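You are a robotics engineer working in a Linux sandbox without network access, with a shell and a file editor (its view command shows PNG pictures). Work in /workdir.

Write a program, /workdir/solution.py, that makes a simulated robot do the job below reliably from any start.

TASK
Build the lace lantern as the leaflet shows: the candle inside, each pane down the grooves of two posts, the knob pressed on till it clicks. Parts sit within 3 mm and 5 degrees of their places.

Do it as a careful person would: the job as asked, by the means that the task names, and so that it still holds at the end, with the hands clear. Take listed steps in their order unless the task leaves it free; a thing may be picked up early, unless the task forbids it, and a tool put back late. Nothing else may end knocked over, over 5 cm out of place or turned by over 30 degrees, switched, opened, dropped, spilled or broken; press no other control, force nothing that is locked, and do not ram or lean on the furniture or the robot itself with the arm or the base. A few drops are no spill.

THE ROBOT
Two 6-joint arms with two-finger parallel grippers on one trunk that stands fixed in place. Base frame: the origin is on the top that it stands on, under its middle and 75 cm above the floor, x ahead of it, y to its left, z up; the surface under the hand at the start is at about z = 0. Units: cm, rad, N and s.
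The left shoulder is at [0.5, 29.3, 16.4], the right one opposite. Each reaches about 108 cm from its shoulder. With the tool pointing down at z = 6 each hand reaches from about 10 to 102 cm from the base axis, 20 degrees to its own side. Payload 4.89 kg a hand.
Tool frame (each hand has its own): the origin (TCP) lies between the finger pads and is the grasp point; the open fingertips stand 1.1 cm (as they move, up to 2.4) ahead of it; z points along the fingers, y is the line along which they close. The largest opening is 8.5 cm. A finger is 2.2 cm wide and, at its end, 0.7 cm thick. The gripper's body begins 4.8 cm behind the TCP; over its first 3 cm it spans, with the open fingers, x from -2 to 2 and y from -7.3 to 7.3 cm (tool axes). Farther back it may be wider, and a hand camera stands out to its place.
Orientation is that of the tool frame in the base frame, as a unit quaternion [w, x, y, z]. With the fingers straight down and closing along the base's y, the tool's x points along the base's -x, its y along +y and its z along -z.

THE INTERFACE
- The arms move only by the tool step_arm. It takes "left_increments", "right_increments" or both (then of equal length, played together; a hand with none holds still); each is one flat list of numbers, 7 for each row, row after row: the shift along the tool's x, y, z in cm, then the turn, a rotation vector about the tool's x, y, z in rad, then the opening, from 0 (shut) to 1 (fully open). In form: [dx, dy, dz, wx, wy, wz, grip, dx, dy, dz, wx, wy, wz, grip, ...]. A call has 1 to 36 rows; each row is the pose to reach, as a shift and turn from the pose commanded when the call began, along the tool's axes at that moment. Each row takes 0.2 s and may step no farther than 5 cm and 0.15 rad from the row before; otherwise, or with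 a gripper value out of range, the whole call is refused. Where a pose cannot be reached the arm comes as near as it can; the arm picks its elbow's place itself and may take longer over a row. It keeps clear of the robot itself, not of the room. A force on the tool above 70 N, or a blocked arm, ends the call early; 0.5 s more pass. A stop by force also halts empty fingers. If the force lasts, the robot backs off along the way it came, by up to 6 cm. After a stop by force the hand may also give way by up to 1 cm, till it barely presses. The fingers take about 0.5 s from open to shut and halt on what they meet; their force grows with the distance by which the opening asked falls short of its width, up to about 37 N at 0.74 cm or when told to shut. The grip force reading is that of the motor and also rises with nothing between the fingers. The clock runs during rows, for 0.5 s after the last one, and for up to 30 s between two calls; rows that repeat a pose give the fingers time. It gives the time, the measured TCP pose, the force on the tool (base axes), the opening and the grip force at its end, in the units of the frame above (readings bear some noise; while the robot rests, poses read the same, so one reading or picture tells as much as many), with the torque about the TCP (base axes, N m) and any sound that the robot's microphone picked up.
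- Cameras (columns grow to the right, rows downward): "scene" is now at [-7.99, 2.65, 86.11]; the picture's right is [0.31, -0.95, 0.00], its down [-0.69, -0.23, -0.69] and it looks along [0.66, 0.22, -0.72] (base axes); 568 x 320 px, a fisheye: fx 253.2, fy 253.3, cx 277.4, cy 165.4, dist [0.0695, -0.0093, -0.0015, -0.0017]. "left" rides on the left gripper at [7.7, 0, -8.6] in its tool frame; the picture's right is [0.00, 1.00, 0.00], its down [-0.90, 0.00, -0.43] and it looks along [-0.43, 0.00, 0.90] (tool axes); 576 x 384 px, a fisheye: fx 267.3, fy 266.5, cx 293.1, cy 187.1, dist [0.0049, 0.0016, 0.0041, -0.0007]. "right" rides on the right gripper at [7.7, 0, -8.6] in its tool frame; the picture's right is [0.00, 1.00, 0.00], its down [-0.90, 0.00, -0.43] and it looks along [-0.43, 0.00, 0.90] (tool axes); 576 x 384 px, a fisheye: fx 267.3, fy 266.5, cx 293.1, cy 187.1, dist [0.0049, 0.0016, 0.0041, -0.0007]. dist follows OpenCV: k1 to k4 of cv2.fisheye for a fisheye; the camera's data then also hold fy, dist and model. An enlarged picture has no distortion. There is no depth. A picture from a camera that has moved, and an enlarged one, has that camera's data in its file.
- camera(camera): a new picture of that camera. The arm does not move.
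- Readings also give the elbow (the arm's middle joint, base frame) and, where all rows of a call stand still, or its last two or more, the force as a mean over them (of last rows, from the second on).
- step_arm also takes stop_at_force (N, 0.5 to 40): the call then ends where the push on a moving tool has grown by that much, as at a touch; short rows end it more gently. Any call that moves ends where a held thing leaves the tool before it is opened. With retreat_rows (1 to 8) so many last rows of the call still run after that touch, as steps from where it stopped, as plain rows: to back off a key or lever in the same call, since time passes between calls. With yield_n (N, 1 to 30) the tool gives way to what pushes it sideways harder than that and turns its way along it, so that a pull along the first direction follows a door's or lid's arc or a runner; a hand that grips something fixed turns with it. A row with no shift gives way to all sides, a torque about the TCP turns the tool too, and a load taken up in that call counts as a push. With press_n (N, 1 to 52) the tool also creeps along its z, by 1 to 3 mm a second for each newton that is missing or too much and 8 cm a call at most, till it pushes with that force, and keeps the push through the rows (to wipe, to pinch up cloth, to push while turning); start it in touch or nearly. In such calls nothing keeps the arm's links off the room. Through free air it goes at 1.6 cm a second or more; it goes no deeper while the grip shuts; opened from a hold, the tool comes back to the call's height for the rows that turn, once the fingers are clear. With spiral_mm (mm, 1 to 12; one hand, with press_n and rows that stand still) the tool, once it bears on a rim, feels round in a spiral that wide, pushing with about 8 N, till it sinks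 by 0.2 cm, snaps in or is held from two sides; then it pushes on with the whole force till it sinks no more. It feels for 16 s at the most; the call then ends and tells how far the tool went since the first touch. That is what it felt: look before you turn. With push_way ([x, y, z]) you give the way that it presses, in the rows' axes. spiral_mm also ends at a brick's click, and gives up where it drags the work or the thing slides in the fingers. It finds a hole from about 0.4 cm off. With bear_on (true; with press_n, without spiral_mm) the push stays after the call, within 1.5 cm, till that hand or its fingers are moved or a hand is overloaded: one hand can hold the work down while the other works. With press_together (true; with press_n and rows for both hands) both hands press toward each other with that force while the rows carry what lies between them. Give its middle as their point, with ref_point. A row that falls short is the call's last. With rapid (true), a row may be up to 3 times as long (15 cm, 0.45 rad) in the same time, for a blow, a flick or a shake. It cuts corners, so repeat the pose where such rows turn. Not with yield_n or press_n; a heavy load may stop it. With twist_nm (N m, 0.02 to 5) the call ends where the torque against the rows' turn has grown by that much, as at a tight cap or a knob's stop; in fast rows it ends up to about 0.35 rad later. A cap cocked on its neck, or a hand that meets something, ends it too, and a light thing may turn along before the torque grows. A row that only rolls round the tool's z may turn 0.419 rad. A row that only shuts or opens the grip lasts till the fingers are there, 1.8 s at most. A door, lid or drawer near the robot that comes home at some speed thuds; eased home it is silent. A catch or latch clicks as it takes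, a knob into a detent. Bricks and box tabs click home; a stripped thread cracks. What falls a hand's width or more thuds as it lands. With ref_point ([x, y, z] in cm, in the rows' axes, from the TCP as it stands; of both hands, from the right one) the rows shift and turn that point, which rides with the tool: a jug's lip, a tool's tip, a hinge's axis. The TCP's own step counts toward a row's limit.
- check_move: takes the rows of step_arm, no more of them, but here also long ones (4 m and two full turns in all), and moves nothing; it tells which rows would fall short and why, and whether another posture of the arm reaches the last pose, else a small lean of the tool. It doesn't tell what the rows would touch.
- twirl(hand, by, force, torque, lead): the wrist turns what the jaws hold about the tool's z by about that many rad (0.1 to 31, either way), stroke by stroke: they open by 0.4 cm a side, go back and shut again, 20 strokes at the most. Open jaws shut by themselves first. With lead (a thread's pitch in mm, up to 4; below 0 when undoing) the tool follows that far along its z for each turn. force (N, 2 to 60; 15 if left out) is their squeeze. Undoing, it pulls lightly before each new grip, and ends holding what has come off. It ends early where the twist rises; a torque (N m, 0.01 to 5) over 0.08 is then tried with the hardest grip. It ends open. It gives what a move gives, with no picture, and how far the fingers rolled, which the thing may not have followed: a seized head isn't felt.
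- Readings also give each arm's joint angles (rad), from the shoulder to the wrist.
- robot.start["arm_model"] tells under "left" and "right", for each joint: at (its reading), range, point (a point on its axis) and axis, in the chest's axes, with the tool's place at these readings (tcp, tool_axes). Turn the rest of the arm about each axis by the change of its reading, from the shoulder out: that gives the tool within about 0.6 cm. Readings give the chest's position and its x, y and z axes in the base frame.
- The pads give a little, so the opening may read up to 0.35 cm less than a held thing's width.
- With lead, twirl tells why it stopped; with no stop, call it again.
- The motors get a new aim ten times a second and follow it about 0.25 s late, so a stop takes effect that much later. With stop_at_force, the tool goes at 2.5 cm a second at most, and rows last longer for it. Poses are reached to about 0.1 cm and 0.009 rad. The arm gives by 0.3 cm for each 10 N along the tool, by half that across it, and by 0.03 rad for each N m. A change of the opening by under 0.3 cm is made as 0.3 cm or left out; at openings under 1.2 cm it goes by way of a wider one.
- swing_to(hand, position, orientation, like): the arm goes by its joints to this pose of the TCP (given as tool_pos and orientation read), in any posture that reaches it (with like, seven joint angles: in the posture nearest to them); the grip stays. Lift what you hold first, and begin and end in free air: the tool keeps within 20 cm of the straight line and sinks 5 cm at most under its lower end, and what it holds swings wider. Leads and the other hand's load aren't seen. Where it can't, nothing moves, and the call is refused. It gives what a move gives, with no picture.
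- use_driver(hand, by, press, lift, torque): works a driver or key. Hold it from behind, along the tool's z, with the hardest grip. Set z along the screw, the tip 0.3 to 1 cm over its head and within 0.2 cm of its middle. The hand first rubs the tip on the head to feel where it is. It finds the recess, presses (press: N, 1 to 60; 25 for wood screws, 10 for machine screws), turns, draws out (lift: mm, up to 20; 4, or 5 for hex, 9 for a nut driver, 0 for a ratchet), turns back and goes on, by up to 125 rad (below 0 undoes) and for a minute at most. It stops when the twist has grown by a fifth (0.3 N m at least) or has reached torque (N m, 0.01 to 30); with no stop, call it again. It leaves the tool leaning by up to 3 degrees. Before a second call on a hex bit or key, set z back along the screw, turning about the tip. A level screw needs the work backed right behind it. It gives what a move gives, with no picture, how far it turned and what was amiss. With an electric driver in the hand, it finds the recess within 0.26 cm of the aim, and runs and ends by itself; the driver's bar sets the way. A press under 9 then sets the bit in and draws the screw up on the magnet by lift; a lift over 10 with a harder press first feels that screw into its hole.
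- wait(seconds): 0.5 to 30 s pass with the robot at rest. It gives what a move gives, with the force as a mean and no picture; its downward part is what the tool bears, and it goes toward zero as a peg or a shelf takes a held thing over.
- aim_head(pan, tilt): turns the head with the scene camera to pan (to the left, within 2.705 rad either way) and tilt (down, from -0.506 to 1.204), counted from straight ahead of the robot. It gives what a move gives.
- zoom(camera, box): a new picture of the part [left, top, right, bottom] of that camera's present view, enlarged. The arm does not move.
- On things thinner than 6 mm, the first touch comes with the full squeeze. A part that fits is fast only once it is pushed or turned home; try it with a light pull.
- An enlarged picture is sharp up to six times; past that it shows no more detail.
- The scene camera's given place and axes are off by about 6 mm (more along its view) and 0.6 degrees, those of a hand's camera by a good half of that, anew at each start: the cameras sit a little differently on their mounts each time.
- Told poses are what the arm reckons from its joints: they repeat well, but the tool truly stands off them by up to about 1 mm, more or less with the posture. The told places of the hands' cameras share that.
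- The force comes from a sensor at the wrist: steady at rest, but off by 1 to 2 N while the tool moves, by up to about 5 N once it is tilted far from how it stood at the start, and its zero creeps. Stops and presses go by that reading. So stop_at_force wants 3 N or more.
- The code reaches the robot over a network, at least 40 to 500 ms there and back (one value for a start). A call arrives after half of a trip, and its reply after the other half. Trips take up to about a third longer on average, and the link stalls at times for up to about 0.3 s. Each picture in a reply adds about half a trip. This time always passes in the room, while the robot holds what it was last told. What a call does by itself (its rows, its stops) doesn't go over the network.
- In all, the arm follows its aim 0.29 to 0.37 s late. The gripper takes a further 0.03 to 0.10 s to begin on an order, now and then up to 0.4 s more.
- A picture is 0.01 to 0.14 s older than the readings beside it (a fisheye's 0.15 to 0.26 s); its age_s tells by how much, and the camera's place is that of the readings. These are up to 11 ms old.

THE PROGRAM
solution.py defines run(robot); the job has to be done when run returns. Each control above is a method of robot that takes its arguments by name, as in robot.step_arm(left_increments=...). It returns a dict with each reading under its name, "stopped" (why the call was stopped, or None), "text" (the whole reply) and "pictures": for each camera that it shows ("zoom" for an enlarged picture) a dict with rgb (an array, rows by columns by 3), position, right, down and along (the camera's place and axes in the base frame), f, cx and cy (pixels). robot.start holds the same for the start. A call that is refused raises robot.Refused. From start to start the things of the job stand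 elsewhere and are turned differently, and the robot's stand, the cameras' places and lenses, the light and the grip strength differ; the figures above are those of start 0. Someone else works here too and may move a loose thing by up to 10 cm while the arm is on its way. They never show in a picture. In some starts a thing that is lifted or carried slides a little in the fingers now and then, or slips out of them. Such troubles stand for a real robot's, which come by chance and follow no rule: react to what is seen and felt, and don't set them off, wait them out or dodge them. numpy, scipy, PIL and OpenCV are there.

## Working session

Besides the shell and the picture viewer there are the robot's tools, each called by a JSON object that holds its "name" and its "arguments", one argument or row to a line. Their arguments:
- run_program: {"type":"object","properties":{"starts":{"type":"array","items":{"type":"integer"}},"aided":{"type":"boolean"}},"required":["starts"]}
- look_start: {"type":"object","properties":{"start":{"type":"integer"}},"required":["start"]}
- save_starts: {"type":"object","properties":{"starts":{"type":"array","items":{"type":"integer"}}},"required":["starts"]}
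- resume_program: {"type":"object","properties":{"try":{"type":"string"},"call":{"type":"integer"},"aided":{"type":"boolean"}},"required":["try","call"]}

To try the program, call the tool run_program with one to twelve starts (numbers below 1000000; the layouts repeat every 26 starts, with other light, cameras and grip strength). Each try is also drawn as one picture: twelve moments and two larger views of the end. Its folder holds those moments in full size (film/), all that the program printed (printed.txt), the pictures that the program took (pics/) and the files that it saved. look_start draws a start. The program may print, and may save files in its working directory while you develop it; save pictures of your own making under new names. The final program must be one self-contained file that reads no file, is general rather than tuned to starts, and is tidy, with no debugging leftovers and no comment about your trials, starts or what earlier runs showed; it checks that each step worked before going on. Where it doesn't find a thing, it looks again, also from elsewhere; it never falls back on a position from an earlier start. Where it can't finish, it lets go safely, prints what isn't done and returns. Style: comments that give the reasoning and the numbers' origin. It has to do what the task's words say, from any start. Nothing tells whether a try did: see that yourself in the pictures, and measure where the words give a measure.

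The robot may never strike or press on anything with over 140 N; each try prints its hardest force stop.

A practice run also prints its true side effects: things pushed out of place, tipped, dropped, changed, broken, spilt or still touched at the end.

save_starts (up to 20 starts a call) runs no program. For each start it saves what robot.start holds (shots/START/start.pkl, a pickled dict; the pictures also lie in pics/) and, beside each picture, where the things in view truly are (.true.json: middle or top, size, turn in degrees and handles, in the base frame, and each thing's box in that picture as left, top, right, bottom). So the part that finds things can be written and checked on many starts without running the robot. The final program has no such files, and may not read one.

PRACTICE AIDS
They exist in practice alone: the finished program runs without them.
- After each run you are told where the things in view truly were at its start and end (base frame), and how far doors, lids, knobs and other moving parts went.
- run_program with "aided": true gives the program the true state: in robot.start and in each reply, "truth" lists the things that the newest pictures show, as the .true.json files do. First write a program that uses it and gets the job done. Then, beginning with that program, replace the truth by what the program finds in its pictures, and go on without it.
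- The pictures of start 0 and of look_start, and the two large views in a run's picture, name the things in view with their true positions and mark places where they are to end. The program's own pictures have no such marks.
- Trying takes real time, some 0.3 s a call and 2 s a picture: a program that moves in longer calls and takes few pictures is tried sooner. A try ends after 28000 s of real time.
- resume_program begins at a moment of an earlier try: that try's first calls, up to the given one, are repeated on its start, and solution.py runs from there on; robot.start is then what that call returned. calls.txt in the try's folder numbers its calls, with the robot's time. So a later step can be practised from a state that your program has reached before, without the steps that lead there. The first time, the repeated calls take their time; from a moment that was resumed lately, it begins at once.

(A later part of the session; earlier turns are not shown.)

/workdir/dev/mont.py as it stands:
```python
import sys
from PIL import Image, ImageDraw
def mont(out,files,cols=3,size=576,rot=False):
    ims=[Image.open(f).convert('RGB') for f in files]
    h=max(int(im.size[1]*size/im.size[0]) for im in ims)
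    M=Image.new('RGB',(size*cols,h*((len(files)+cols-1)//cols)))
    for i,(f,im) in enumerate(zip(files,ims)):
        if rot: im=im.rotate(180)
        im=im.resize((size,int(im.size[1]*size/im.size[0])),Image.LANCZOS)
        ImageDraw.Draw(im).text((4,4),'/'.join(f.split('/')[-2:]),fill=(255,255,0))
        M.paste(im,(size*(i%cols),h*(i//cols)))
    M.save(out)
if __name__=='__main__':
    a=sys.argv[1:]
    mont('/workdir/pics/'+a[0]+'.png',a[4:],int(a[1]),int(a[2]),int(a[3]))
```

```bash
cd /workdir/dev; cat p5_find.py
```

```text
# --------------------------------------------------------------------------
# Finding things in pictures
# --------------------------------------------------------------------------

def screens_of(pieces):
    return [solid for piece in pieces for solid in piece.solids()]


def move_together(pieces, motion):
    for piece in pieces:
        piece.T = motion @ piece.T


def best_of(results):
    """Of results that begin with how well they fit, the best."""
    return max(results, key=lambda result: result[0])


def assign(pieces, poses):
    for piece, T in zip(pieces, poses):
        piece.T = T


def ladder(reach, step):
    count = int(np.ceil(reach / step - 0.3))
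    return np.arange(-count, count + 1) * step


def comb(pieces, view, frame, reach, step, around):
    """Motions from a grid along and about the axes of `frame`: those that lay the pieces on the most edges."""
    points = np.vstack([piece.points() for piece in pieces])
    blur = max(0.55 * step * view.pixels_per_cm(points.mean(0)), 0.5)
    soft = cv2.GaussianBlur(view.smooth, (0, 0), blur)
    gx, gy = (cv2.Sobel(soft, cv2.CV_32F, *order) * (np.hypot(blur, 0.8) / 8) for order in ((1, 0), (0, 1)))
    # Edge direction as a doubled angle; a step of 15 grey levels gets half of the full vote.
    field = np.dstack([np.sum(gx * gx - gy * gy, 2), np.sum(2 * gx * gy, 2)])
    field /= np.sum(gx * gx + gy * gy, 2, keepdims=True) + 100

    local = carry(inverse(frame), points)
    levers = [np.linalg.norm(np.delete(local, axis, 1), axis=1).max() for axis in range(3)]
    shifts = np.array(list(itertools.product(*(ladder(r, step) for r in reach[:3]))))
    grid, scores = [], []
    for turn in itertools.product(*(ladder(r, 1.4 * step / lever) for r, lever in zip(reach[3:], levers))):
        motion = frame @ pose(turn=turn) @ inverse(frame)
        screens = [solid.moved(motion) for solid in screens_of(pieces)]
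        world, along = [], []
        for piece in pieces:
            own = [solid for other, solid in zip([p for p in pieces for _ in p.kind.shape.solids], screens)
                   if other is not piece]
            shown, _, ways, _ = outline(view, piece.kind.shape, motion @ piece.T, around + own)
            world.append(carry(motion @ piece.T, shown))
            along.append(ways)
        thin = 1 + sum(map(len, world)) // 200
        world, along = np.vstack(world)[::thin], np.vstack(along)[::thin]
        wanted = np.c_[along[:, 1] ** 2 - along[:, 0] ** 2, -2 * along[:, 0] * along[:, 1]]
        votes = sample(field, view.project(world + (shifts @ frame[:3, :3].T)[:, None]))
        scores.append(np.sum(votes * wanted, axis=(1, 2)) / (len(world) + 10))
        grid.append(np.c_[shifts, np.tile(turn, (len(shifts), 1))])
    grid, scores = np.vstack(grid), np.concatenate(scores)
    # A coarse grid can rank wrongly, as where a row of panes also fits one slot farther on.
    peaks, least = [], 0.7 * scores.max()
    while not peaks or len(peaks) < 3 and step > 0.2 and scores.max() > max(least, 0):
        peaks.append(grid[scores.argmax()])
        scores[np.linalg.norm((grid - peaks[-1]) * (1, 1, 1, *levers), axis=1) < 3 * step] = -np.inf
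    return peaks


def matches_of(pieces, view, reach, around):
    return [Match(view, piece.kind.shape, piece.T, reach, around + screens_of(p for p in pieces if p is not piece))
            for piece in pieces]


def locate(pieces, view, frame, reach, others=(), slack=None):
    """Moves the pieces, as one body, to where the picture shows them; returns how well they fit there.

    They may be off by `reach` (three shifts and three turns in the axes of `frame`). The fine fit
    also frees what `slack` gives a width."""
    around, reach = screens_of(others), np.asarray(reach, float)
    slack = reach if slack is None else np.maximum(reach, slack)
    first = [piece.T for piece in pieces]

    def place(x):
        for piece, T in zip(pieces, first):
            piece.T = frame @ pose(x[:3], x[3:]) @ inverse(frame) @ T
        return [piece.T for piece in pieces]

    scale = view.pixels_per_cm(np.mean([piece.points().mean(0) for piece in pieces], 0))
    step = np.clip(reach[:2].max() / 7, max(0.1, 1.2 / scale), 1.0)
    coarse, fine = max(0.7 * step * scale, 1.0), np.hypot(0.7, 0.02 * scale)
    results = []
    for x in comb(pieces, view, frame, reach, step, around):
        for spread in np.geomspace(coarse, fine, 2 + int(np.log2(coarse / fine + 0.5))):
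            place(x)
            x, _ = settle(matches_of(pieces, view, 2 * spread + 1.5, around), place, x, slack, spread, 4)
        results.append((agreement(pieces, view, around), x))
    fit, x = best_of(results)
    place(x)
    return fit


def agreement(pieces, view, around):
    """From 0 to 1: the share of the pieces' edges that the picture shows, less if little is in view."""
    spread = np.hypot(1.5, 0.05 * view.pixels_per_cm(pieces[0].points().mean(0)))
    matches = matches_of(pieces, view, 2 * spread, around)
    weights = np.concatenate([m.misfit(piece.T, spread)[1] for m, piece in zip(matches, pieces)])
    return weights.sum() / (len(weights) + 3) * enough(len(weights), [m.share for m in matches])


def enough(count, shares):
    """1 where so many edge points, or such shares of them, are enough to judge by; less where they aren't."""
    return min(1, max(2.5 * np.mean(shares), count / 120))


def exposure(pieces, view, around):
    """From 0 to 1: whether enough of the pieces is in view. The picture itself isn't looked at."""
    outlines = [outline(view, piece.kind.shape, piece.T, around + screens_of(p for p in pieces if p is not piece))
                for piece in pieces]
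    return enough(sum(len(points) for points, *_ in outlines), [share for *_, share in outlines])


def follow_up(pieces, view, frame, reaches, others, play):
    """Like locate, for pieces that most likely lie within `play` of where they were. Few edges in view
    can fit in more than one way, so a pose from each wider one of `reaches` has to fit clearly better."""
    first = [piece.T for piece in pieces]
    best, poses = -1, first
    for reach in [np.zeros(6), *reaches]:
        assign(pieces, first)
        fit = locate(pieces, view, frame, reach, others, play)
        if fit > best + 0.06:
            best, poses = fit, [piece.T for piece in pieces]
    assign(pieces, poses)
    return best


def locate_standing(group, view, reach, others):
    """Like locate, for a thing on the table, with the parts that stand in it, within `reach` cm."""
    holder, *parts = group

    def attempt(poses, reach):
        assign(group, poses)
        turn = min(reach / 10, 0.3) if holder.kind.period else 0
        fit = locate(group, view, holder.T, (reach, reach, 0, 0, 0, turn), others, (0, 0, 0.1, 0, 0, 0))
        if holder.kind.holds[0] and fit > 0.15:
            fit = locate_singly(holder, parts, view, others)
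        return fit, [piece.T for piece in group]

    # Stored parts are sought both as they were last seen and in their proper places.
    seen, proper = [piece.T for piece in group], [holder.T] + [holder.T @ part.place for part in parts]
    fit, poses = best_of(attempt(poses, reach) for poses in [seen, proper][np.allclose(seen, proper):])
    if holder.kind is RACK and fit > 0.3:
        # A row of panes also fits fairly well one slot farther on.
        slot = (RACK_SLOTS[1] - RACK_SLOTS[0]) * poses[0][:3, 1]
        fit, poses = best_of([(fit, poses), *(attempt([shifted(T, way * slot) for T in poses], 0.5) for way in (-1, 1))])
    assign(group, poses)
    return fit


def locate_singly(holder, parts, view, others):
    """Fits a store and each part in it by itself. The parts lean by up to 3 degrees, each its own way,
    and a pane may stand anywhere along its open-ended slot; both mislead a fit of the whole."""
    slides = 4 if holder.kind is RACK else 0
    follow_up([holder], view, holder.T, [(0.4, 0.7, 0, 0, 0, 0.02), (max(slides, 0.7), 0.7, 0, 0, 0, 0.1)],
              [*others, *parts], (0.2, 0.2, 0, 0, 0, 0.01))
    for part in parts:
        proper = holder.T @ part.place
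        part.T = proper @ pose((np.clip((inverse(proper) @ part.T)[0, 3], -slides, slides), 0, 0))
        locate_stored(part, view, [*others, holder, *(other for other in parts if other is not part)])
    return agreement([holder, *parts], view, screens_of(others))


def locate_stored(part, view, others):
    """Measures a post in the board or a pane in the rack, above all its top."""
    play = (0.1, 0.1, 0.1, 0.01, 0.004, 0.03)
    if part.kind is POST:
        return locate([part], view, shifted(part.T, 10 * UP), (0.4, 0.4, 0, 0, 0, 0), others, play)
    locate([part], view, part.T, (0.3, 0.2, 0, 0.07, 0, 0), others, play)
    if abs(carry(inverse(part.T), view.eye)[1]) > 2:
        return follow_up([part], view, part.T, [(4, 0, 0, 0, 0, 0)], others, play)
    locate_edge_on(part, view, part.T, [ladder(4, 0.05), [0], [0]], (0.02, 0, 0), 0.6)
    return locate([part], view, part.T, (0.1, 0.2, 0, 0.03, 0, 0), others, play)


def locate_held(part, view, pinch, others):
    """Measures a part in the hand. It can slide between the pads, mostly straight down, and swing about
    their closing line, the y of `pinch`; but it stays flat against them."""
    frame = pinch.copy()
    frame[:3, 0] = unit(np.cross(pinch[:3, 1], UP))
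    frame[:3, 2] = np.cross(frame[:3, 0], frame[:3, 1])
    reaches = [(0, 0, 3.5, 0, 0, 0), (0.4, 0, 0.9, 0, 0.12, 0)]
    if part.kind is PANE:
        locate_edge_on(part, view, frame, [ladder(0.6, 0.1), np.arange(-3.6, 1, 0.06), ladder(0.4, 0.008)],
                       (0.25, 0.04, 1.6), 0)
        reaches = []
    elif part.kind is ROOF:
        reaches.append((0, 0, 0.9, 0, 0, 0.35))         # it can also spin on its round collar
    return follow_up([part], view, frame, reaches, others, (0.08, 0.05, 0.08, 0.006, 0.006, 0.02))


def locate_edge_on(pane, view, frame, ranges, costs, astray):
    """Moves a pane within its plane to where a camera in that plane shows it: as a red stripe, whose
    two ends are corners.

    `ranges` list the shifts along x and z of `frame` and the swings about its y to try. Two corners leave
    one of these free, so each has its cost per cm or rad. The pane's foot may be `astray` cm to either side."""
    warm, cold, _ = view.tints()
    redness = np.clip((warm + cold) / 0.4, 0, 1)        # a pane has about 0.55, wood and white paper 0
    eye = carry(inverse(pane.T), view.eye)
    side = np.sign(eye[0])
    ends = np.array([(4.75 * side, 0, 0.35) if abs(eye[0]) > 5.2 else (4.55 * side, 0, 11.8), (-4.45 * side, 0, 11.93)])
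    steps = np.array([-0.55, -0.35, -0.18, -0.06, 0.06, 0.18, 0.35, 0.55])
    probes = carry(inverse(frame) @ pane.T, ends[:, None] + np.sign(ends[:, None, :1]) * steps[:, None] * (1, 0, 0))
    grid = np.array(list(itertools.product(*ranges)))
    x, z, swing = grid.T[..., None, None]
    cos, sin = np.cos(swing), np.sin(swing)
    moved = np.stack([x + cos * probes[..., 0] + sin * probes[..., 2], probes[..., 1] + 0 * x,
                      z - sin * probes[..., 0] + cos * probes[..., 2]], -1)
    world, aside = carry(frame, moved), (1 - ends[:, None, 2:] / 12) * pane.T[:3, 1]
    reds = np.max([sample(redness, view.project(world + y * aside)) for y in ladder(astray, 0.15)], 0)
    # Glare can leave the stripe little redder than its background, so any step in colour counts as well.
    step = np.linalg.norm(np.moveaxis(sample(view.smooth, view.project(world[:, :, 2:6])), 2, 3) @ (1, 1, -1, -1), axis=2) / 2
    drops = reds @ (-np.sign(steps) / 4) + 0.3 * step / (step + 40)
    shown = view.shows(world[:, :, 3].reshape(-1, 3)).reshape(drops.shape)
    scores = np.where(shown, drops, 0.25).sum(1) - np.abs(grid) @ costs
    x, z, swing = grid[scores.argmax()]
    pane.T = frame @ pose((x, 0, z), (0, swing, 0)) @ inverse(frame) @ pane.T


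def coloured(pieces, view, others):
    """The share of the pieces' skin in view that has their colour, less that share of the halo round them."""
    kind = pieces[0].kind
    mask, screens = view.colour(kind.colour).astype(np.float32), screens_of(others)
    skin = np.vstack([carry(piece.T, piece.kind.skin) for piece in pieces if piece.kind.colour == kind.colour])
    shares = []
    for points in (skin, carry(pieces[0].T, kind.halo)):
        points = points[view.shows(points, screens)]
        shares.append(sample(mask, view.project(points)).sum() / (len(points) + 1))
    return shares[0] - shares[1]


def stock(kind, T):
    """A new piece, followed by the parts that stand in it if it is a holder."""
    pieces = [Piece(kind, T)]
    for place in kind.holds[1]:
        pieces.append(Piece(kind.holds[0], T))
        pieces[-1].seat(pieces[0], place)
    return pieces


CELL = 0.5
TABLE = np.stack(np.meshgrid(np.arange(-24, 100, CELL), np.arange(-90, 104, CELL), [0.0], indexing="ij"), -1)[:, :, 0]


def uncovered(view, pieces, on_table=None):
    """The pixels whose line of sight gets down past the robot and the known pieces, to a point `on_table`."""
    pixels = np.stack(np.meshgrid(*(np.arange(1, size, 3.0) for size in view.size)), -1)
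    points = view.on_plane(pixels.reshape(-1, 2), 0)
    free = view.shows(points, screens_of(pieces), 0.4) & (on_table is None or on_table(points))
    free = cv2.resize(free.reshape(pixels.shape[:2]).astype(np.float32), tuple(map(int, view.size)),
                      interpolation=cv2.INTER_NEAREST)
    return np.pad(free[1:-1, 1:-1], 1)


def hunches(pieces, view, free, area):
    """Poses on the table, best first, at which the first of a group of pieces would explain the colours:
    its own colour on its skin (up to 1 point) and bare wood round it (up to 0.6)."""
    kind, origin = pieces[0].kind, inverse(pieces[0].T)
    skin = np.vstack([carry(origin @ piece.T, piece.kind.skin) for piece in pieces if piece.kind.colour == kind.colour])
    terms = []
    for points, colour, weight in ((skin, kind.colour, 1.0), (kind.halo, "wood", 0.6)):
        mask = view.colour(colour).astype(np.float32)
        # Posts and panes are only a few pixels wide, and their fringes take on a mixed colour.
        votes = (2 * (cv2.dilate(mask, np.ones((3, 3))) if kind.holds[0] and colour != "wood" else mask) - 1) * free
        heights = points[:, 2].round(1)
        layers = {z: sample(votes, view.project(TABLE + z * UP)) * np.float32(weight / len(points)) for z in set(heights)}
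        terms += [(point / CELL, layers[z]) for point, z in zip(points, heights)]
    radius = np.hypot(skin[:, 0], skin[:, 1]).max()
    period = kind.period if len(pieces) == 1 + len(kind.holds[1]) else 2 * np.pi
    best, best_yaw = np.full(area.shape, -1, np.float32), np.zeros(area.shape)
    for yaw in np.arange(0, period, min(0.12, 1.6 / radius)) if period else [0.0]:
        turn = level(0, 0, 0, yaw)[:2, :3]
        score = sum(np.roll(layer, -np.rint(turn @ point).astype(int), (0, 1)) for point, layer in terms)
        best_yaw[score > best] = yaw
        best = np.maximum(best, score)
    best = cv2.GaussianBlur(best, (0, 0), 0.8) * area
    found = []
    while best.max() > 0.6 and len(found) < 3:
        cell = np.unravel_index(best.argmax(), best.shape)
        found.append(level(*TABLE[cell], best_yaw[cell]))
        best[np.linalg.norm(TABLE - TABLE[cell], axis=2) < max(4, radius)] = 0
    return found


def unexplained(view, kind, pieces, on_table):
    """A vote for each pixel that a part of this kind shows there, from -1 to 1. It is faint where a
    known piece has the same colour or may hide the part, and nil where the table isn't behind it."""
    alike = [piece for piece in pieces
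             if piece.kind is LEAFLET or piece.kind.colour == kind.colour and not piece.kind.holds[0]]
    mask = view.colour(kind.colour).astype(np.float32)
    votes = mask * (0.1 + 0.9 * uncovered(view, alike)) - (1 - mask) * (0.4 + 0.6 * uncovered(view, pieces))
    return cv2.GaussianBlur(votes * uncovered(view, [], on_table), (0, 0), 1.0)


def surface(kind, chance):
    """Points spread evenly over a part, counted from its middle, and the outward normals there."""
    def depths(points):
        return [solid.offsets - points @ solid.normals.T for solid in kind.shape.solids]

    points = chance.uniform(kind.points.min(0), kind.points.max(0), (30000, 3))
    found = []
    for solid, depth in zip(kind.shape.solids, depths(points)):
        shell = (depth.min(1) > 0) & (depth.min(1) < 0.1)
        found.append(np.c_[points[shell], solid.normals[depth[shell].argmin(1)]])
    found = chance.permutation(np.vstack(found))
    outer = np.max([depth.min(1) for depth in depths(found[:, :3] + 0.2 * found[:, 3:])], 0) < 0
    return found[outer, :3][:120] - kind.height / 2 * UP, found[outer, 3:][:120]


def relief(pieces):
    """For each cell of the table, the height at which something that falls there comes to rest."""
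    heights = np.zeros(TABLE.shape[:2], np.float32)
    for T, half in (b for piece in pieces if piece.kind is not LEAFLET for b in piece.blocks()):
        corners = carry(T, half * list(itertools.product((-1, 1), repeat=3)))
        hull = cv2.convexHull(np.rint((corners - TABLE[0, 0])[:, 1::-1] / CELL).astype(np.int32))
        heights = np.maximum(heights, cv2.fillConvexPoly(np.zeros_like(heights), hull, float(corners[:, 2].max())))
    return heights


def tumbled_hunches(kind, looks, heights, spot, allowed, chance):
    """Poses, best first, in which a part that fell near `spot` would explain the votes in all `looks`.

    Random poses are drawn along the lines of sight to the part's colour: upright, on the side or upside
    down. The best of each sort are improved by ever smaller random changes. `allowed` tests positions."""
    points, normals = surface(kind, chance)

    def score(positions, turns):
        axes = turns.as_matrix()
        world = positions[:, None] + points @ axes.transpose(0, 2, 1)
        total = 0
        for view, votes in looks:
            # Weighted so, the sum runs over the part's silhouette, which on average is a quarter of its surface.
            facing = np.maximum(np.einsum("nij,ni->nj", axes, unit(view.eye - positions)) @ normals.T, 0)
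            total += 4 * np.mean(facing * sample(votes, view.project(world)), 1) / len(looks)
        # It has to rest on something, and can't be inside anything.
        over = world[..., 2] - sample(heights, (world - TABLE[0, 0])[..., 1::-1] / CELL)
        afloat = np.clip(np.abs(over).min(1) - (1.0 if kind is ROOF else 0.2), 0, 3)
        inside = np.mean(np.clip(-over, 0, 1), 1) + 0.3 * np.maximum(-world[..., 2].min(1), 0)
        return total - 0.15 * afloat - inside - 0.004 * np.linalg.norm(positions[:, :2] - spot, axis=1)

    seeds = [np.zeros((0, 3))]
    for view, votes in looks:
        pixels = np.argwhere(votes > 0.5)[:, ::-1]
        if len(pixels):
            lifts = chance.uniform(0, kind.height / 2 + 1, 2000) + np.maximum(chance.uniform(-20, 20, 2000), 0)
            aside = chance.normal(0, 4 if kind is FRAME else 0.3, (2000, 3)) * (1, 1, 0)    # a frame's middle is empty
            seeds.append(view.on_plane(chance.choice(pixels, 2000), lifts) + aside)
    seeds, found = np.vstack(seeds), []
    seeds = seeds[allowed(seeds)]
    # The frame is the same both ways up, and the roof comes to rest on an eave and its pin.
    for tip in {FRAME: (0, QUARTER), ROOF: (0, 2.37)}.get(kind, (0, QUARTER, np.pi)) if len(seeds) else ():
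        spins = chance.integers(4, size=len(seeds)) * QUARTER, chance.uniform(0, 2 * np.pi, len(seeds))
        turns = Rotation.from_euler("zyz", np.c_[spins[0], np.full(len(seeds), tip), spins[1]])
        best = np.argsort(-score(seeds, turns))[:10]
        positions, turns = seeds[best], turns[best]
        for size in np.geomspace(1, 0.06, 20):
            steps = chance.normal(0, size, (len(best), 30, 6)) * (0.8, 0.8, 0.5, 0.12, 0.12, 0.25)
            steps[:, 0] = 0
            moved = (positions[:, None] + steps[..., :3]).reshape(-1, 3)
            turned = Rotation.from_rotvec(steps[..., 3:].reshape(-1, 3)) * turns[np.repeat(np.arange(len(best)), 30)]
            scores = score(moved, turned).reshape(len(best), 30)
            winners = scores.argmax(1) + 30 * np.arange(len(best))
            positions, turns = moved[winners], turned[winners]
        found += [(value, pose(position, turn) @ pose(-kind.height / 2 * UP))
                  for value, position, turn in zip(scores.max(1), positions, turns.as_rotvec())]
    return [T for value, T in sorted(found, key=lambda entry: -entry[0]) if value > 0.15]


def locate_tumbled(piece, views, others, reach):
    """Fits all six freedoms of a part, from up to `reach` cm off, to several views. Returns the worst view's fit.

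    Views from different postures disagree by some 2 mm, so all but the last may see it a little aside."""
    first, frame, around = piece.T, pose(piece.middle()), screens_of(others)
    slack = np.repeat([reach, reach / 2] + [0.15] * (len(views) - 1) + [0], 3)

    def place(x):
        piece.T = frame @ pose(x[:3], x[3:6]) @ inverse(frame) @ first
        return [shifted(piece.T, aside) for aside in x[6:].reshape(-1, 3)]

    scale, x = np.mean([view.pixels_per_cm(frame[:3, 3]) for view in views]), np.zeros(len(slack))
    for spread in np.geomspace(max(0.6 * reach * scale, 1.5), np.hypot(0.7, 0.02 * scale), 5):
        matches = [Match(view, piece.kind.shape, T, 2 * spread + 1.5, around) for view, T in zip(views, place(x))]
        x, _ = settle(matches, place, x, slack, spread, 3)
    return min(agreement([Piece(piece.kind, T)], view, around) for view, T in zip(views, place(x)))


def likeliest(guesses, views, others, chance):
    """Of guesses at a tumbled part, the one that can be fitted best: its fit and its pose.

    A fit may settle on neighbouring edges, so the best one is shaken and fitted again a few times.
    Upside down, the cup has no edge that it doesn't have upright, so upright poses get a head start."""
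    def rated(guess, reach):
        return locate_tumbled(guess, views, others, reach) + 0.06 * (tilt_of(guess.T) < 0.6), guess.T

    fit, T = best_of(rated(guess, 0.4) for guess in guesses)
    for shake in chance.normal(0, 1, (12, 6)) * np.repeat([0.3, 0.05], 3):
        fit, T = best_of([(fit, T), rated(Piece(guesses[0].kind, T @ pose(shake[:3], shake[3:])), 0.2)])
    return fit, T


def table_colour(view):
    """The table top's log ratios of red and of blue to green: it is the commonest brown before the robot."""
    points = TABLE[::4, ::4].reshape(-1, 3)
    points = points[np.linalg.norm(points - (30, 0, 0), axis=1) < 70]
    log = np.log(sample(view.smooth, view.project(points[view.shows(points)])) + 4)
    ratios = log[:, [0, 2]] - log[:, [1]]
    brown = np.all(np.abs(ratios - (0.32, -0.29)) < 0.14, axis=1)
    return np.median(ratios[brown], axis=0) if brown.sum() > 20 else np.array([0.3, -0.27])


def table_corner(wood):
    """The pose of the table's far right corner, where the walls meet: x points ahead along the right
    wall. It is the corner that takes in the most cells seen as wood (above 0) and the fewest seen as
    something else; those count less, as things on the table aren't wood either."""
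    points, votes = TABLE[::2, ::2].reshape(-1, 3), np.clip(wood[::2, ::2].ravel(), -0.15, 1)
    best = -np.inf, None
    for yaw in np.radians(np.arange(-40, 41)):
        local = points @ level(0, 0, 0, yaw)[:3, :3]
        total = np.histogram2d(local[:, 0], -local[:, 1], np.arange(-160, 161), weights=votes)[0].cumsum(0).cumsum(1)
        ahead, right = np.unravel_index(total.argmax(), total.shape)
        if total.max() > best[0]:
            best = total.max(), level(0, 0, 0, yaw) @ pose((ahead - 159, 159 - right, 0))
    return best[1]
```

```bash
cd /workdir; cat dev/p9_debug.py; cat dev/build.sh dev/L.sh; ls runs/030_start84; grep -n -i "knob\|relay\|Trying\|roof" runs/030_start84/log.txt | cut -c1-200 | head -70
```

```text
# ---- DEBUG
import time as _time, traceback as _tb, pickle as _pk
np.set_printoptions(precision=2, suppress=True, linewidth=170)
_S = {"n": 0, "clock": 0, "t0": _time.time(), "calls": 0, "pics": 0}
def _fmt(T): return f"[{T[0,3]:.2f} {T[1,3]:.2f} {T[2,3]:.2f} yaw {np.degrees(yaw_of(T)):.1f} tilt {np.degrees(min(tilt_of(T),np.pi-tilt_of(T))):.1f}]"
_print = print
def _log(*a):
    with open("log.txt", "a") as f: _print(f"{_S['clock']:6.1f} c{_S['calls']}", *a, file=f)
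def print(*a):
    _log(*a)
    if not str(a[0]).startswith(" "): _print(*a)
_S["depth"] = 0
def _spy_fit(name):
    inner = globals()[name]
    def outer(pieces, view, *a, **k):
        group = pieces if isinstance(pieces, list) else [pieces]
        before, mid = group[0].T, group[0].middle(); _S["depth"] += 1
        try: fit = inner(pieces, view, *a, **k)
        finally: _S["depth"] -= 1
        if _S["depth"]: return fit
        if name == "locate" and a[1][0] == 0.1: _S.setdefault("faces", []).append(round(float(fit), 2))
        if name == "locate" and a[1][0] == 0.1:
            if len(_S["faces"]) == 4: _log("  faces", _S.pop("faces"))
            return fit
        others = a[{"locate": 2, "follow_up": 2, "locate_standing": 1, "locate_stored": 0, "locate_held": 1}[name]]
        _S["n"] += 1; frame = a[0] if name in ("locate", "follow_up", "locate_held") else before
        d = (group[0].middle() - mid) @ frame[:3, :3]; t = turn_of(group[0].T @ inverse(before)) @ frame[:3, :3]
        col = coloured(group, view, [p for p in others if p not in group]) if group[0].kind.colour and view.table is not None else 0
        _log(f"  {name[-6:]}#{_S['n']} p{_S['pics']} {group[0].kind.name}x{len(group)} fit {fit:.2f} col {col:.2f} d {d} {(1000*t).round()} -> {_fmt(group[0].T)}")
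        im = view.rgb[:, :, ::-1].copy()
        for m, p in zip(matches_of(group, view, 3, screens_of(others)), group):
            for u, w in zip(m.pixels, m.misfit(p.T, 1.5)[1]):
                cv2.circle(im, (int(u[0] * 8), int(u[1] * 8)), 10, (0, 255, 0) if w > 0.3 else (0, 0, 255), -1, cv2.LINE_AA, 3)
        cv2.imwrite(f"L{_S['n']:03d}.jpg", im)
        return fit
    globals()[name] = outer
for _n in ("locate", "follow_up", "locate_standing", "locate_stored", "locate_held"): _spy_fit(_n)
def _wrap(cls, name, show):
    inner = getattr(cls, name)
    def outer(self, *a, **k):
        _log(name, show(self, *a, **k))
        return inner(self, *a, **k)
    setattr(cls, name, outer)
_wrap(Job, "fetch", lambda s, p, r: f"{p.step.kind.name} {p.arm.name} {_fmt(p.piece.T @ p.grasp.T)}")
_wrap(Job, "deliver", lambda s, p: f"{p.step.kind.name} {p.arm.name} to {p.seat.holder and p.seat.holder.kind.name} width {p.arm.width} {_fmt(p.seat.pose() @ p.grasp.T)}")
_wrap(Room, "scan", lambda s, c: f"{c.name} missing {[g[0].kind.name for g in s.missing]}")
_cal = Camera.calibrate
def _c(self):
    _cal(self); _log("mount", self.name, self.mount[:3, 3], 1000 * turn_of(self.mount), f"trust {self.trust:.2f}")
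Camera.calibrate = _c
class _Spy:
    def __init__(self, robot): self._r = robot; self.start = robot.start; self.Refused = robot.Refused
    def __getattr__(self, name):
        f = getattr(self._r, name)
        def g(**k):
            r = f(**k); _S["calls"] += 1; _S["clock"] = r.get("clock", _S["clock"]); _S["pics"] += len(r.get("pictures") or {})
            if r.get("stopped") and "as much as was asked" not in r["stopped"]: _log("  STOP", r["stopped"])
            if name == "check_move" and "fall short" in r["text"]: _log("  CHECK", r["text"][:300])
            extra = {a: b for a, b in r.items() if a == "heard" or "out of reach" in a}
            if extra: _log("  EXTRA", extra)
            return r
        return g
class _P(_pk.Pickler):
    def persistent_id(self, o):
        if isinstance(o, _Spy): return ("robot",)
        if isinstance(o, Kind): return ("kind", o.name)
        if isinstance(o, Step): return ("step", o.kind.name)
        if isinstance(o, type) and globals().get(o.__name__) is o and o.__module__ == Job.__module__: return ("cls", o.__name__)
        if isinstance(o, np.ndarray) and o.ndim == 3 and o.shape[2] == 3 and o.size > 1e5: return ("img",)
class _U(_pk.Unpickler):
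    def persistent_load(self, p):
        if p[0] == "kind": return next(k for k in globals().values() if isinstance(k, Kind) and k.name == p[1])
        if p[0] == "step": return next(k for k in STEPS if k.kind.name == p[1])
        return self.robot if p[0] == "robot" else None if p[0] == "img" else globals()[p[1]]
_build_on = Job.build_on
def _pl(self):
    with open(f"state_{_S['calls']}.pkl", "wb") as f: _P(f).dump(self)
    _log(f"STATE {self.next_step() and self.next_step().kind.name}")
    return _build_on(self)
Job.build_on = _pl
_run = run
def run(robot):
    try:
        if robot.start["clock"] > 0:
            name, call = open("/workdir/dev/resume.txt").read().split()
            u = _U(open(f"/workdir/runs/{name}/state_{call}.pkl", "rb")); u.robot = _Spy(robot); _S["calls"] = int(call)
            job = u.load()
            Room.survey = Job.prepare = lambda self: None
            Job.__init__ = lambda self, robot: self.__dict__.update(job.__dict__)
        _run(_Spy(robot))
    except Exception: print(_tb.format_exc())
    print("END real", round(_time.time() - _S["t0"]), "cpu", round(_time.process_time()), "pics", _S["pics"])
# ---- forced drops (practice only)
import os as _os
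if _os.path.exists("/workdir/dev/drop.txt"):
    _kinds = open("/workdir/dev/drop.txt").read().split()
    _deliver = Job.deliver; _done = set()
    def _dropping(self, plan):
        name, arm, room = plan.piece.kind.name, plan.arm, self.room
        if name in _kinds and name not in _done and plan.seat.holder:
            _done.add(name); rng = np.random.default_rng(int(abs(arm.T[0, 3] * 1000))); u = rng.random()
            room.make_way(arm.partner, plan.path)
            if u < 0.5:
                legs = room.route(arm, arm.linkage.joints(self.outlook(plan))[0], True)
                rows = np.vstack(legs); k = int(len(rows) * rng.uniform(0.1, 0.9)) + 1; arm.follow([rows[:k + 1]]); T = arm.linkage.chain(rows[min(k + 2, len(rows) - 1)])[0][0]
            else:
                room.travel(arm, self.outlook(plan)); T = self.over(plan, plan.seat.hover + rng.uniform(0, 2), rng.normal(0, 0.5, 2)); arm.go(T)
            _log(f"DROP {name} u {u:.2f} at {_fmt(plan.piece.T)}")
            arm.load = None; arm.opening = plan.step.opening; arm.play(arm.line(T, 2) + [T] * 3); arm.grip(0.0); plan.piece.astray = True
            raise Trouble(f"the {name} was dropped")
        return _deliver(self, plan)
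    Job.deliver = _dropping
_seek = Room.seek
class _PV(_P):
    def persistent_id(self, o):
        if isinstance(o, np.ndarray) and o.dtype == np.uint8: return None
        return _P.persistent_id(self, o)
def _sk(self, piece, camera):
    global locate_tumbled, unexplained
    inner, last, un, every, lost = locate_tumbled, [], unexplained, [], piece.T
    def spy(p, views, *a): last[:] = views; return inner(p, views, *a)
    def spy2(view, *a): every.append(copy.copy(view)); return un(view, *a)
    locate_tumbled, unexplained = spy, spy2
    try: c = _seek(self, piece, camera); _log(f"SOUGHT {piece.kind.name} {_fmt(piece.T)} true tilt {np.degrees(tilt_of(piece.T)):.0f} middle {piece.middle()} looks {len(every)}"); return c
    finally:
        locate_tumbled, unexplained = inner, un
        with open(f"seek_{_S['calls']}.pkl", "wb") as f: _PV(f).dump((self, piece, lost, every))
        for view in last:
            _S["n"] += 1; im = view.rgb[:, :, ::-1].copy(); (m,) = matches_of([piece], view, 3, screens_of(self.others([piece])))
            for u, w in zip(m.pixels, m.misfit(piece.T, 1.5)[1]): cv2.circle(im, (int(u[0] * 8), int(u[1] * 8)), 10, (0, 255, 0) if w > 0.3 else (0, 0, 255), -1, cv2.LINE_AA, 3)
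            cv2.imwrite(f"L{_S['n']:03d}.jpg", im); _log(f"  sought#{_S['n']}")
Room.seek = _sk
#!/bin/bash
cd /workdir/dev
cat p0_head.py p1_geom.py p2_view.py p3_parts.py p4_reach.py p5_find.py p6_arm.py p7_room.py p8_plan.py p8_job.py > /workdir/solution.py
if [ "$1" != final ]; then cat p9_debug.py >> /workdir/solution.py; fi
python3 -c "import ast;ast.parse(open('/workdir/solution.py').read())"; wc -l /workdir/solution.py
#!/bin/bash
# L.sh run cols size n n n
d=$(ls -d /workdir/runs/$1*); c=$2; s=$3; shift 3
python3 /workdir/dev/mont.py m1 $c $s 0 $(for n in "$@"; do printf "$d/L%03d.jpg " $n; done)
L001.jpg
L002.jpg
L003.jpg
L004.jpg
L005.jpg
L006.jpg
L007.jpg
L008.jpg
L009.jpg
L010.jpg
L011.jpg
L012.jpg
L013.jpg
L014.jpg
L015.jpg
L016.jpg
L017.jpg
L018.jpg
L019.jpg
L020.jpg
L021.jpg
L022.jpg
L023.jpg
L024.jpg
L025.jpg
L026.jpg
L027.jpg
L028.jpg
L029.jpg
L030.jpg
L031.jpg
L032.jpg
L033.jpg
L034.jpg
L035.jpg
L036.jpg
L037.jpg
L038.jpg
L039.jpg
L040.jpg
L041.jpg
L042.jpg
L043.jpg
L044.jpg
L045.jpg
L046.jpg
L047.jpg
L048.jpg
L049.jpg
L050.jpg
L051.jpg
L052.jpg
L053.jpg
L054.jpg
L055.jpg
L056.jpg
L057.jpg
L058.jpg
L059.jpg
L060.jpg
L061.jpg
L062.jpg
L063.jpg
L064.jpg
L065.jpg
L066.jpg
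L067.jpg
L068.jpg
L069.jpg
L070.jpg
L071.jpg
L072.jpg
L073.jpg
L074.jpg
L075.jpg
L076.jpg
L077.jpg
L078.jpg
L079.jpg
L080.jpg
L081.jpg
L082.jpg
L083.jpg
L084.jpg
L085.jpg
L086.jpg
L087.jpg
L088.jpg
L089.jpg
L090.jpg
L091.jpg
L092.jpg
L093.jpg
L094.jpg
L095.jpg
L096.jpg
L097.jpg
L098.jpg
L099.jpg
L100.jpg
L101.jpg
L102.jpg
L103.jpg
L104.jpg
L105.jpg
L106.jpg
L107.jpg
L108.jpg
L109.jpg
L110.jpg
L111.jpg
L112.jpg
L113.jpg
L114.jpg
L115.jpg
L116.jpg
L117.jpg
L118.jpg
L119.jpg
L120.jpg
L121.jpg
L122.jpg
L123.jpg
L124.jpg
L125.jpg
L126.jpg
L127.jpg
L128.jpg
L129.jpg
L130.jpg
L131.jpg
L132.jpg
L133.jpg
L134.jpg
L135.jpg
L136.jpg
L137.jpg
L138.jpg
L139.jpg
L140.jpg
L141.jpg
L142.jpg
L143.jpg
L144.jpg
L145.jpg
calls.txt
film
film.png
log.txt
pics
printed.txt
solution.py
state_107.pkl
state_128.pkl
state_149.pkl
state_170.pkl
state_193.pkl
state_216.pkl
state_239.pkl
state_262.pkl
state_285.pkl
state_306.pkl
state_327.pkl
state_63.pkl
state_86.pkl
5:   3.1 c7 scan scene missing ['leaflet', 'base', 'frame', 'pane rack', 'post board', 'roof', 'candle', 'cup', 'knob']
16:   3.1 c14   anding#8 p13 roofx1 fit 0.33 col 0.55 d [1.12 1.45 0.  ] [   0.    0. -165.] -> [44.03 69.75 0.00 yaw 11.2 tilt 0.0]
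17:   3.1 c14    try roof scene fit 0.33 plain True at [44.03 69.75]
20:  11.3 c17 scan left missing ['frame', 'roof', 'cup', 'knob']
29:  11.3 c23   anding#14 p20 roofx1 fit 0.19 col 0.24 d [ 1.47  1.2  -0.01] [   0.    0. -167.] -> [42.95 70.14 -0.01 yaw 11.1 tilt 0.0]
30:  11.3 c23    try roof left fit 0.19 plain False at [42.95 70.14]
31:  17.1 c25 scan right missing ['roof', 'cup', 'knob']
34:  17.1 c28   anding#16 p23 roofx1 fit 0.78 col 0.95 d [ 0.07 -0.21 -0.01] [ 0.  0. -5.] -> [30.21 -59.09 -0.01 yaw 47.8 tilt 0.0]
35:  17.1 c28    try roof right fit 0.78 plain True at [ 30.21 -59.09]
36:  17.1 c29   anding#17 p24 knobx1 fit 0.60 col 0.83 d [ 0.48 -0.06  0.02] [0. 0. 0.] -> [33.98 -46.06 0.02 yaw 0.0 tilt 0.0]
37:  17.1 c29    try knob right fit 0.60 plain True at [ 33.98 -46.06]
42:  26.0 c34 fetch roof right [30.21 -59.09 6.60 yaw 137.8 tilt 0.0]
43:  38.0 c39   anding#19 p28 roofx1 fit 0.81 col 0.95 d [-0.05  0.14  0.06] [0. 0. 1.] -> [30.07 -59.03 0.06 yaw 47.9 tilt 0.0]
44:  41.6 c42   anding#20 p29 roofx1 fit 0.78 col 0.94 d [-0.   -0.03  0.06] [ 0.  0. -0.] -> [30.10 -59.06 0.06 yaw 47.8 tilt 0.0]
45:  48.9 c46 deliver roof right to None width 2.61 [18.50 22.50 6.60 yaw -102.1 tilt 0.0]
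46:  60.1 c51   e_held#21 p30 roofx1 fit 0.78 col 0.85 d [ 0.   -0.05 -0.01] [ 6. -0.  3.] -> [18.79 22.44 4.49 yaw 167.5 tilt 0.2]
47:  64.1 c54   e_held#22 p31 roofx1 fit 0.78 col 0.85 d [0.02 0.01 0.01] [ 0.  1. -1.] -> [18.64 22.45 1.46 yaw 167.9 tilt 0.3]
48:  68.4 c56    touched roof proud 0.07 aside (0, 0) force [ 0.2 -0.2  0.5]
49:  71.6 c59   low_up#23 p32 roofx1 fit 0.79 col 0.94 d [ 0.07 -0.01  0.03] [-3. -3.  2.] -> [18.58 22.48 0.03 yaw 168.0 tilt 0.2]
50:  71.6 c59    confirm roof fit 0.79 True col 0.94
204: 485.5 c306 STATE roof
205: 485.5 c306 fetch roof left [18.50 22.50 6.60 yaw -147.1 tilt 0.0]
206: 490.1 c309   anding#112 p88 roofx1 fit 0.77 col 0.95 d [-0.05  0.04  0.01] [0. 0. 2.] -> [18.54 22.45 0.01 yaw 168.0 tilt 0.0]
207: 492.3 c312   anding#113 p89 roofx1 fit 0.75 col 0.95 d [-0.04  0.03  0.02] [0. 0. 0.] -> [18.58 22.42 0.02 yaw 168.0 tilt 0.0]
208: 499.0 c316 deliver roof left to base width 2.55 [17.14 -19.06 21.10 yaw 132.3 tilt 0.0]
209: 503.6 c319   e_held#114 p90 roofx1 fit 0.76 col 0.93 d [ 0.05  0.02 -0.03] [ 1.  1. -1.] -> [20.45 -22.68 19.47 yaw 87.1 tilt 0.3]
211: 508.8 c322   e_held#116 p91 roofx1 fit 0.75 col 0.73 d [-0.02 -0.01  0.  ] [ 0. -1.  1.] -> [17.10 -19.07 16.49 yaw 87.2 tilt 0.2]
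213: 513.7 c324    touched roof proud 0.10 aside (0, 0) force [-0.3  0.2  0.4]
215: 516.9 c327   low_up#119 p92 roofx1 fit 0.74 col 0.82 d [ 0.   -0.    0.11] [ 2.  2. -0.] -> [17.11 -19.10 14.61 yaw 87.2 tilt 0.2]
216: 516.9 c327    confirm roof fit 0.74 True col 0.82
217: 516.9 c327 STATE knob
218: 516.9 c327 fetch knob left [34.10 -45.85 2.96 yaw -120.0 tilt 14.3]
219: 522.1 c330   anding#120 p93 knobx1 fit 0.59 col 0.83 d [-0.08  0.07 -0.02] [0. 0. 0.] -> [33.90 -45.99 -0.02 yaw 0.0 tilt 0.0]
220: 524.2 c333   anding#121 p94 knobx1 fit 0.00 col 0.00 d [-0.05 -0.04 -0.  ] [0. 0. 0.] -> [33.85 -46.03 -0.00 yaw 0.0 tilt 0.0]
221: 524.2 c334   anding#122 p95 knobx1 fit 0.37 col 0.44 d [-4.15  3.7  -0.01] [0. 0. 0.] -> [29.70 -42.33 -0.01 yaw 0.0 tilt 0.0]
222: 524.2 c334    try knob left fit 0.37 plain False at [ 29.7  -42.33]
223: 524.2 c334 scan left missing ['knob']
224: 524.2 c335 scan scene missing ['knob']
225: 524.2 c337   anding#123 p98 knobx1 fit 0.31 col 0.84 d [-0.8   0.32 -0.01] [0. 0. 0.] -> [28.20 -40.68 -0.01 yaw 0.0 tilt 0.0]
226: 524.2 c337    try knob scene fit 0.31 plain True at [ 28.2  -40.68]
227: 530.6 c339 scan left missing ['knob']
228: 530.6 c341   anding#124 p100 knobx1 fit 0.25 col 0.69 d [ 0.26 -0.16  0.  ] [0. 0. 0.] -> [29.26 -41.16 0.00 yaw 0.0 tilt 0.0]
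229: 530.6 c341    try knob left fit 0.25 plain True at [ 29.26 -41.16]
230: 536.3 c343 scan left missing ['knob']
231: 536.3 c344 scan scene missing ['knob']
232: 536.3 c346   anding#125 p103 knobx1 fit 0.30 col 0.84 d [-0.89  0.42 -0.01] [0. 0. 0.] -> [28.11 -40.58 -0.01 yaw 0.0 tilt 0.0]
233: 536.3 c346    try knob scene fit 0.30 plain True at [ 28.11 -40.58]
234: 543.4 c348 scan right missing ['knob']
236: 547.2 c352 scan left missing ['knob']
237: 547.2 c354   anding#126 p106 knobx1 fit 0.27 col 0.83 d [ 0.32 -0.16  0.  ] [0. 0. 0.] -> [29.82 -40.66 0.00 yaw 0.0 tilt 0.0]
238: 547.2 c354    try knob left fit 0.27 plain True at [ 29.82 -40.66]
239: 547.2 c354 scan scene missing ['knob']
240: 547.2 c356   anding#127 p108 knobx1 fit 0.30 col 0.84 d [-0.88  0.41 -0.01] [0. 0. 0.] -> [28.12 -40.59 -0.01 yaw 0.0 tilt 0.0]
241: 547.2 c356    try knob scene fit 0.30 plain True at [ 28.12 -40.59]
242: 556.2 c358 scan right missing ['knob']
243: 556.2 c360   anding#128 p110 knobx1 fit 0.33 col 0.78 d [-0.34  0.05 -0.  ] [0. 0. 0.] -> [28.66 -40.45 -0.00 yaw 0.0 tilt 0.0]
244: 556.2 c360    try knob right fit 0.33 plain True at [ 28.66 -40.45]
245: 556.2 c361   anding#129 p111 knobx1 fit 0.25 col -0.68 d [-1.79  1.59  0.  ] [0. 0. 0.] -> [12.71 50.09 0.00 yaw 0.0 tilt 0.0]
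246: 556.2 c361    try knob right fit 0.25 plain False at [12.71 50.09]
247: 566.5 c365 scan right missing ['knob']
248: 566.5 c367   anding#130 p113 knobx1 fit 0.21 col 0.72 d [0.6  0.33 0.01] [0. 0. 0.] -> [29.60 -40.67 0.01 yaw 0.0 tilt 0.0]
249: 566.5 c367    try knob right fit 0.21 plain True at [ 29.6  -40.67]
250: 566.5 c367 scan scene missing ['knob']
251: 566.5 c369   anding#131 p115 knobx1 fit 0.30 col 0.67 d [-0.89  0.4  -0.01] [0. 0. 0.] -> [28.11 -40.60 -0.01 yaw 0.0 tilt 0.0]
252: 566.5 c369    try knob scene fit 0.30 plain True at [ 28.11 -40.6 ]
253: 572.6 c371 scan right missing ['knob']
254: 572.6 c373   anding#132 p117 knobx1 fit 0.32 col 0.84 d [-0.12  0.19 -0.01] [0. 0. 0.] -> [28.38 -40.81 -0.01 yaw 0.0 tilt 0.0]
255: 572.6 c373    try knob right fit 0.32 plain True at [ 28.38 -40.81]
256: 578.4 c375 scan right missing ['knob']
257: 578.4 c376 scan scene missing ['knob']
```

```bash
cd /workdir; dev/L.sh 030_start84 3 500 120 121 122 123 124 128; sed -n 328,336p runs/030_start84/calls.txt | cut -c1-260
```

```text
328 517.9 s check_move
329 522.1 s step_arm
330 522.3 s zoom
331 522.7 s check_move
332 524.2 s step_arm
333 524.4 s zoom
334 524.7 s zoom
335 525.1 s camera
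336 525.6 s camera
```

View /workdir/pics/m1.png

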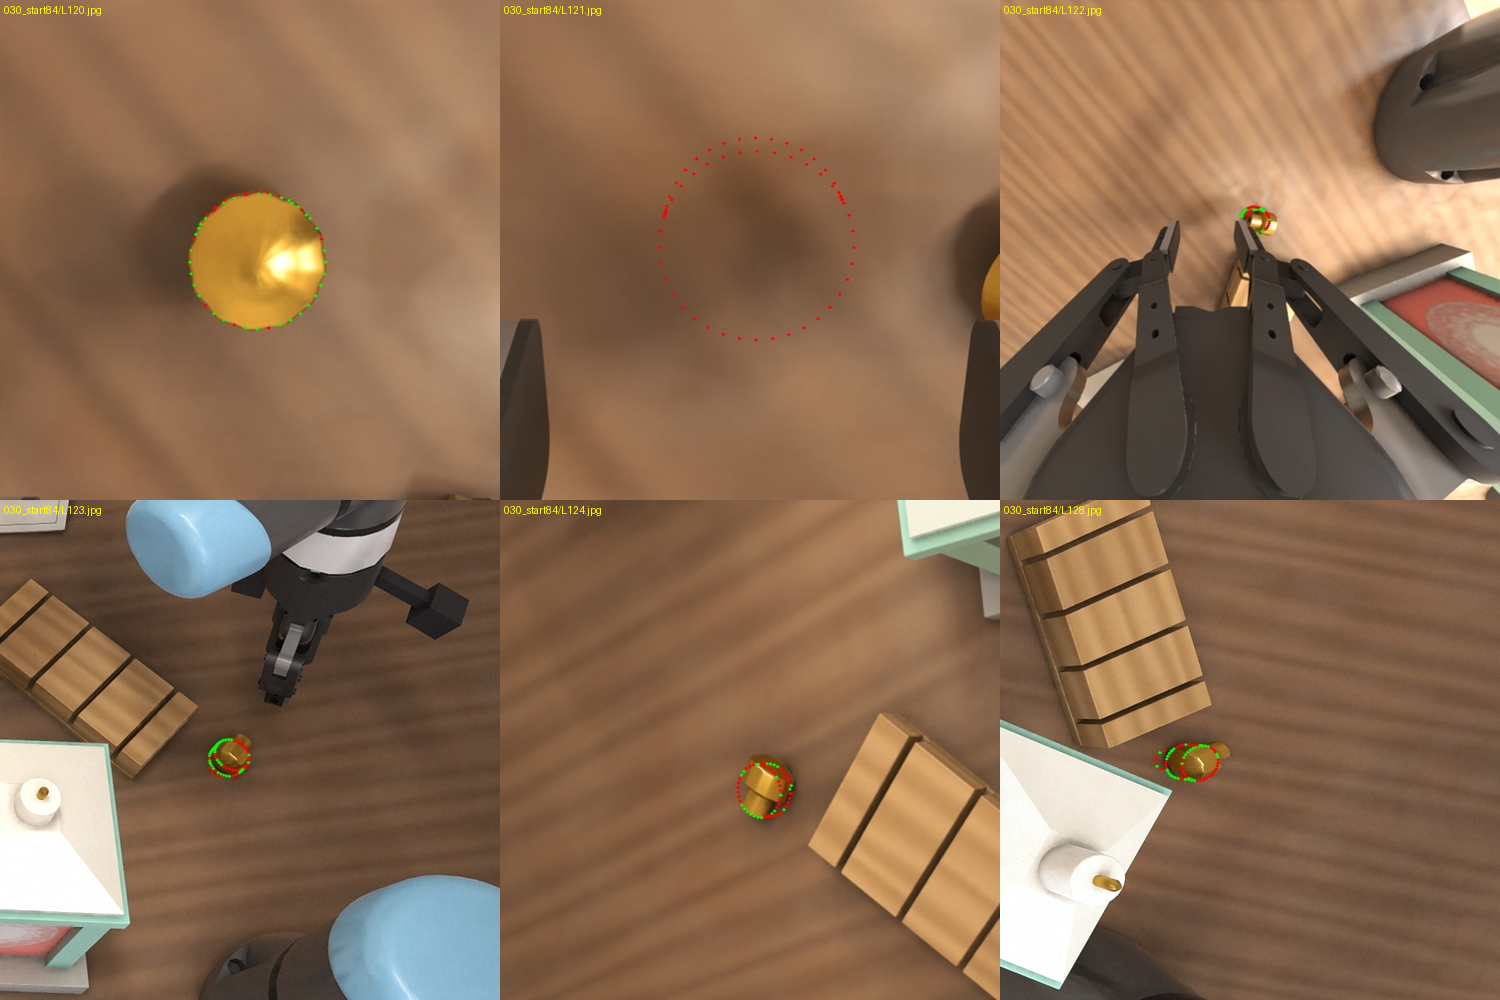

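```bash
cd /workdir; grep -n -i "leaflet\|frame\|Trying\|STOP" runs/030_start91/log.txt | cut -c1-260 | head -50
```

```text
5:   2.1 c7 scan scene missing ['leaflet', 'base', 'frame', 'pane rack', 'post board', 'roof', 'candle', 'cup', 'knob']
6:   2.1 c9   anding#3 p8 leafletx1 fit 0.64 col 0.86 d [-0.78  0.5  -0.14] [   0.    0. -242.] -> [60.15 4.41 -0.14 yaw -80.5 tilt 0.0]
7:   2.1 c9    try leaflet scene fit 0.64 plain True at [60.15  4.41]
10:   2.1 c11   anding#5 p10 framex1 fit 0.56 col 0.94 d [-0.11 -0.18  0.22] [  0.   0. 198.] -> [39.39 23.32 0.22 yaw 11.4 tilt 0.0]
11:   2.1 c11    try frame scene fit 0.56 plain True at [39.39 23.32]
27:  11.0 c22   anding#13 p19 framex1 fit 0.79 col 0.94 d [-1.15  0.69 -0.14] [ 0.  0. -7.] -> [38.13 23.77 -0.14 yaw 11.0 tilt 0.0]
28:  11.0 c22    try frame right fit 0.79 plain True at [38.13 23.77]
67:  70.5 c74 Trying again: the candle isn't where it was.
195: 390.3 c277 STATE frame
196: 390.3 c277 fetch frame left [43.23 24.76 2.48 yaw 101.0 tilt 0.0]
197: 394.8 c280   anding#107 p85 framex1 fit 0.78 col 0.94 d [ 0.05 -0.11 -0.02] [0. 0. 0.] -> [38.20 23.67 -0.02 yaw 11.0 tilt 0.0]
198: 396.7 c283   anding#108 p86 framex1 fit 0.72 col 0.92 d [ 0.01  0.03 -0.04] [ 0.  0. -1.] -> [38.20 23.70 -0.04 yaw 10.9 tilt 0.0]
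199: 400.3 c286 Trying again: the fingers met something on their way to the frame.
200: 400.3 c286 STATE frame
201: 400.3 c286 fetch frame right [39.18 18.60 2.48 yaw -169.1 tilt 0.0]
202: 410.5 c291   anding#109 p87 framex1 fit 0.79 col 0.94 d [ 0.01  0.04 -0.01] [0. 0. 2.] -> [38.20 23.74 -0.01 yaw 11.0 tilt 0.0]
203: 412.4 c294   anding#110 p88 framex1 fit 0.81 col 0.92 d [-0.   -0.04  0.01] [ 0.  0. -0.] -> [38.21 23.71 0.01 yaw 11.0 tilt 0.0]
204: 418.2 c298 deliver frame right to base width 2.59 [31.50 -2.27 16.68 yaw -169.0 tilt 0.0]
205: 422.3 c301   e_held#111 p89 framex1 fit 0.75 col 0.92 d [-0.    0.04 -0.06] [-1.  3.  1.] -> [30.53 2.90 19.52 yaw 11.0 tilt 0.0]
207: 426.1 c304   e_held#113 p90 framex1 fit 0.75 col 0.92 d [-0.01 -0.   -0.01] [ 1.  0. -0.] -> [30.50 2.90 16.47 yaw 11.0 tilt 0.1]
209: 430.9 c306    touched frame proud 0.04 aside (0, 0) force [ 0.  -0.4  1.2]
211: 433.6 c309   low_up#116 p91 framex1 fit 0.79 col 0.92 d [-0.01  0.    0.05] [-0.  2. -1.] -> [30.51 2.90 14.25 yaw 10.9 tilt 0.1]
212: 433.6 c309    confirm frame fit 0.79 True col 0.92
```

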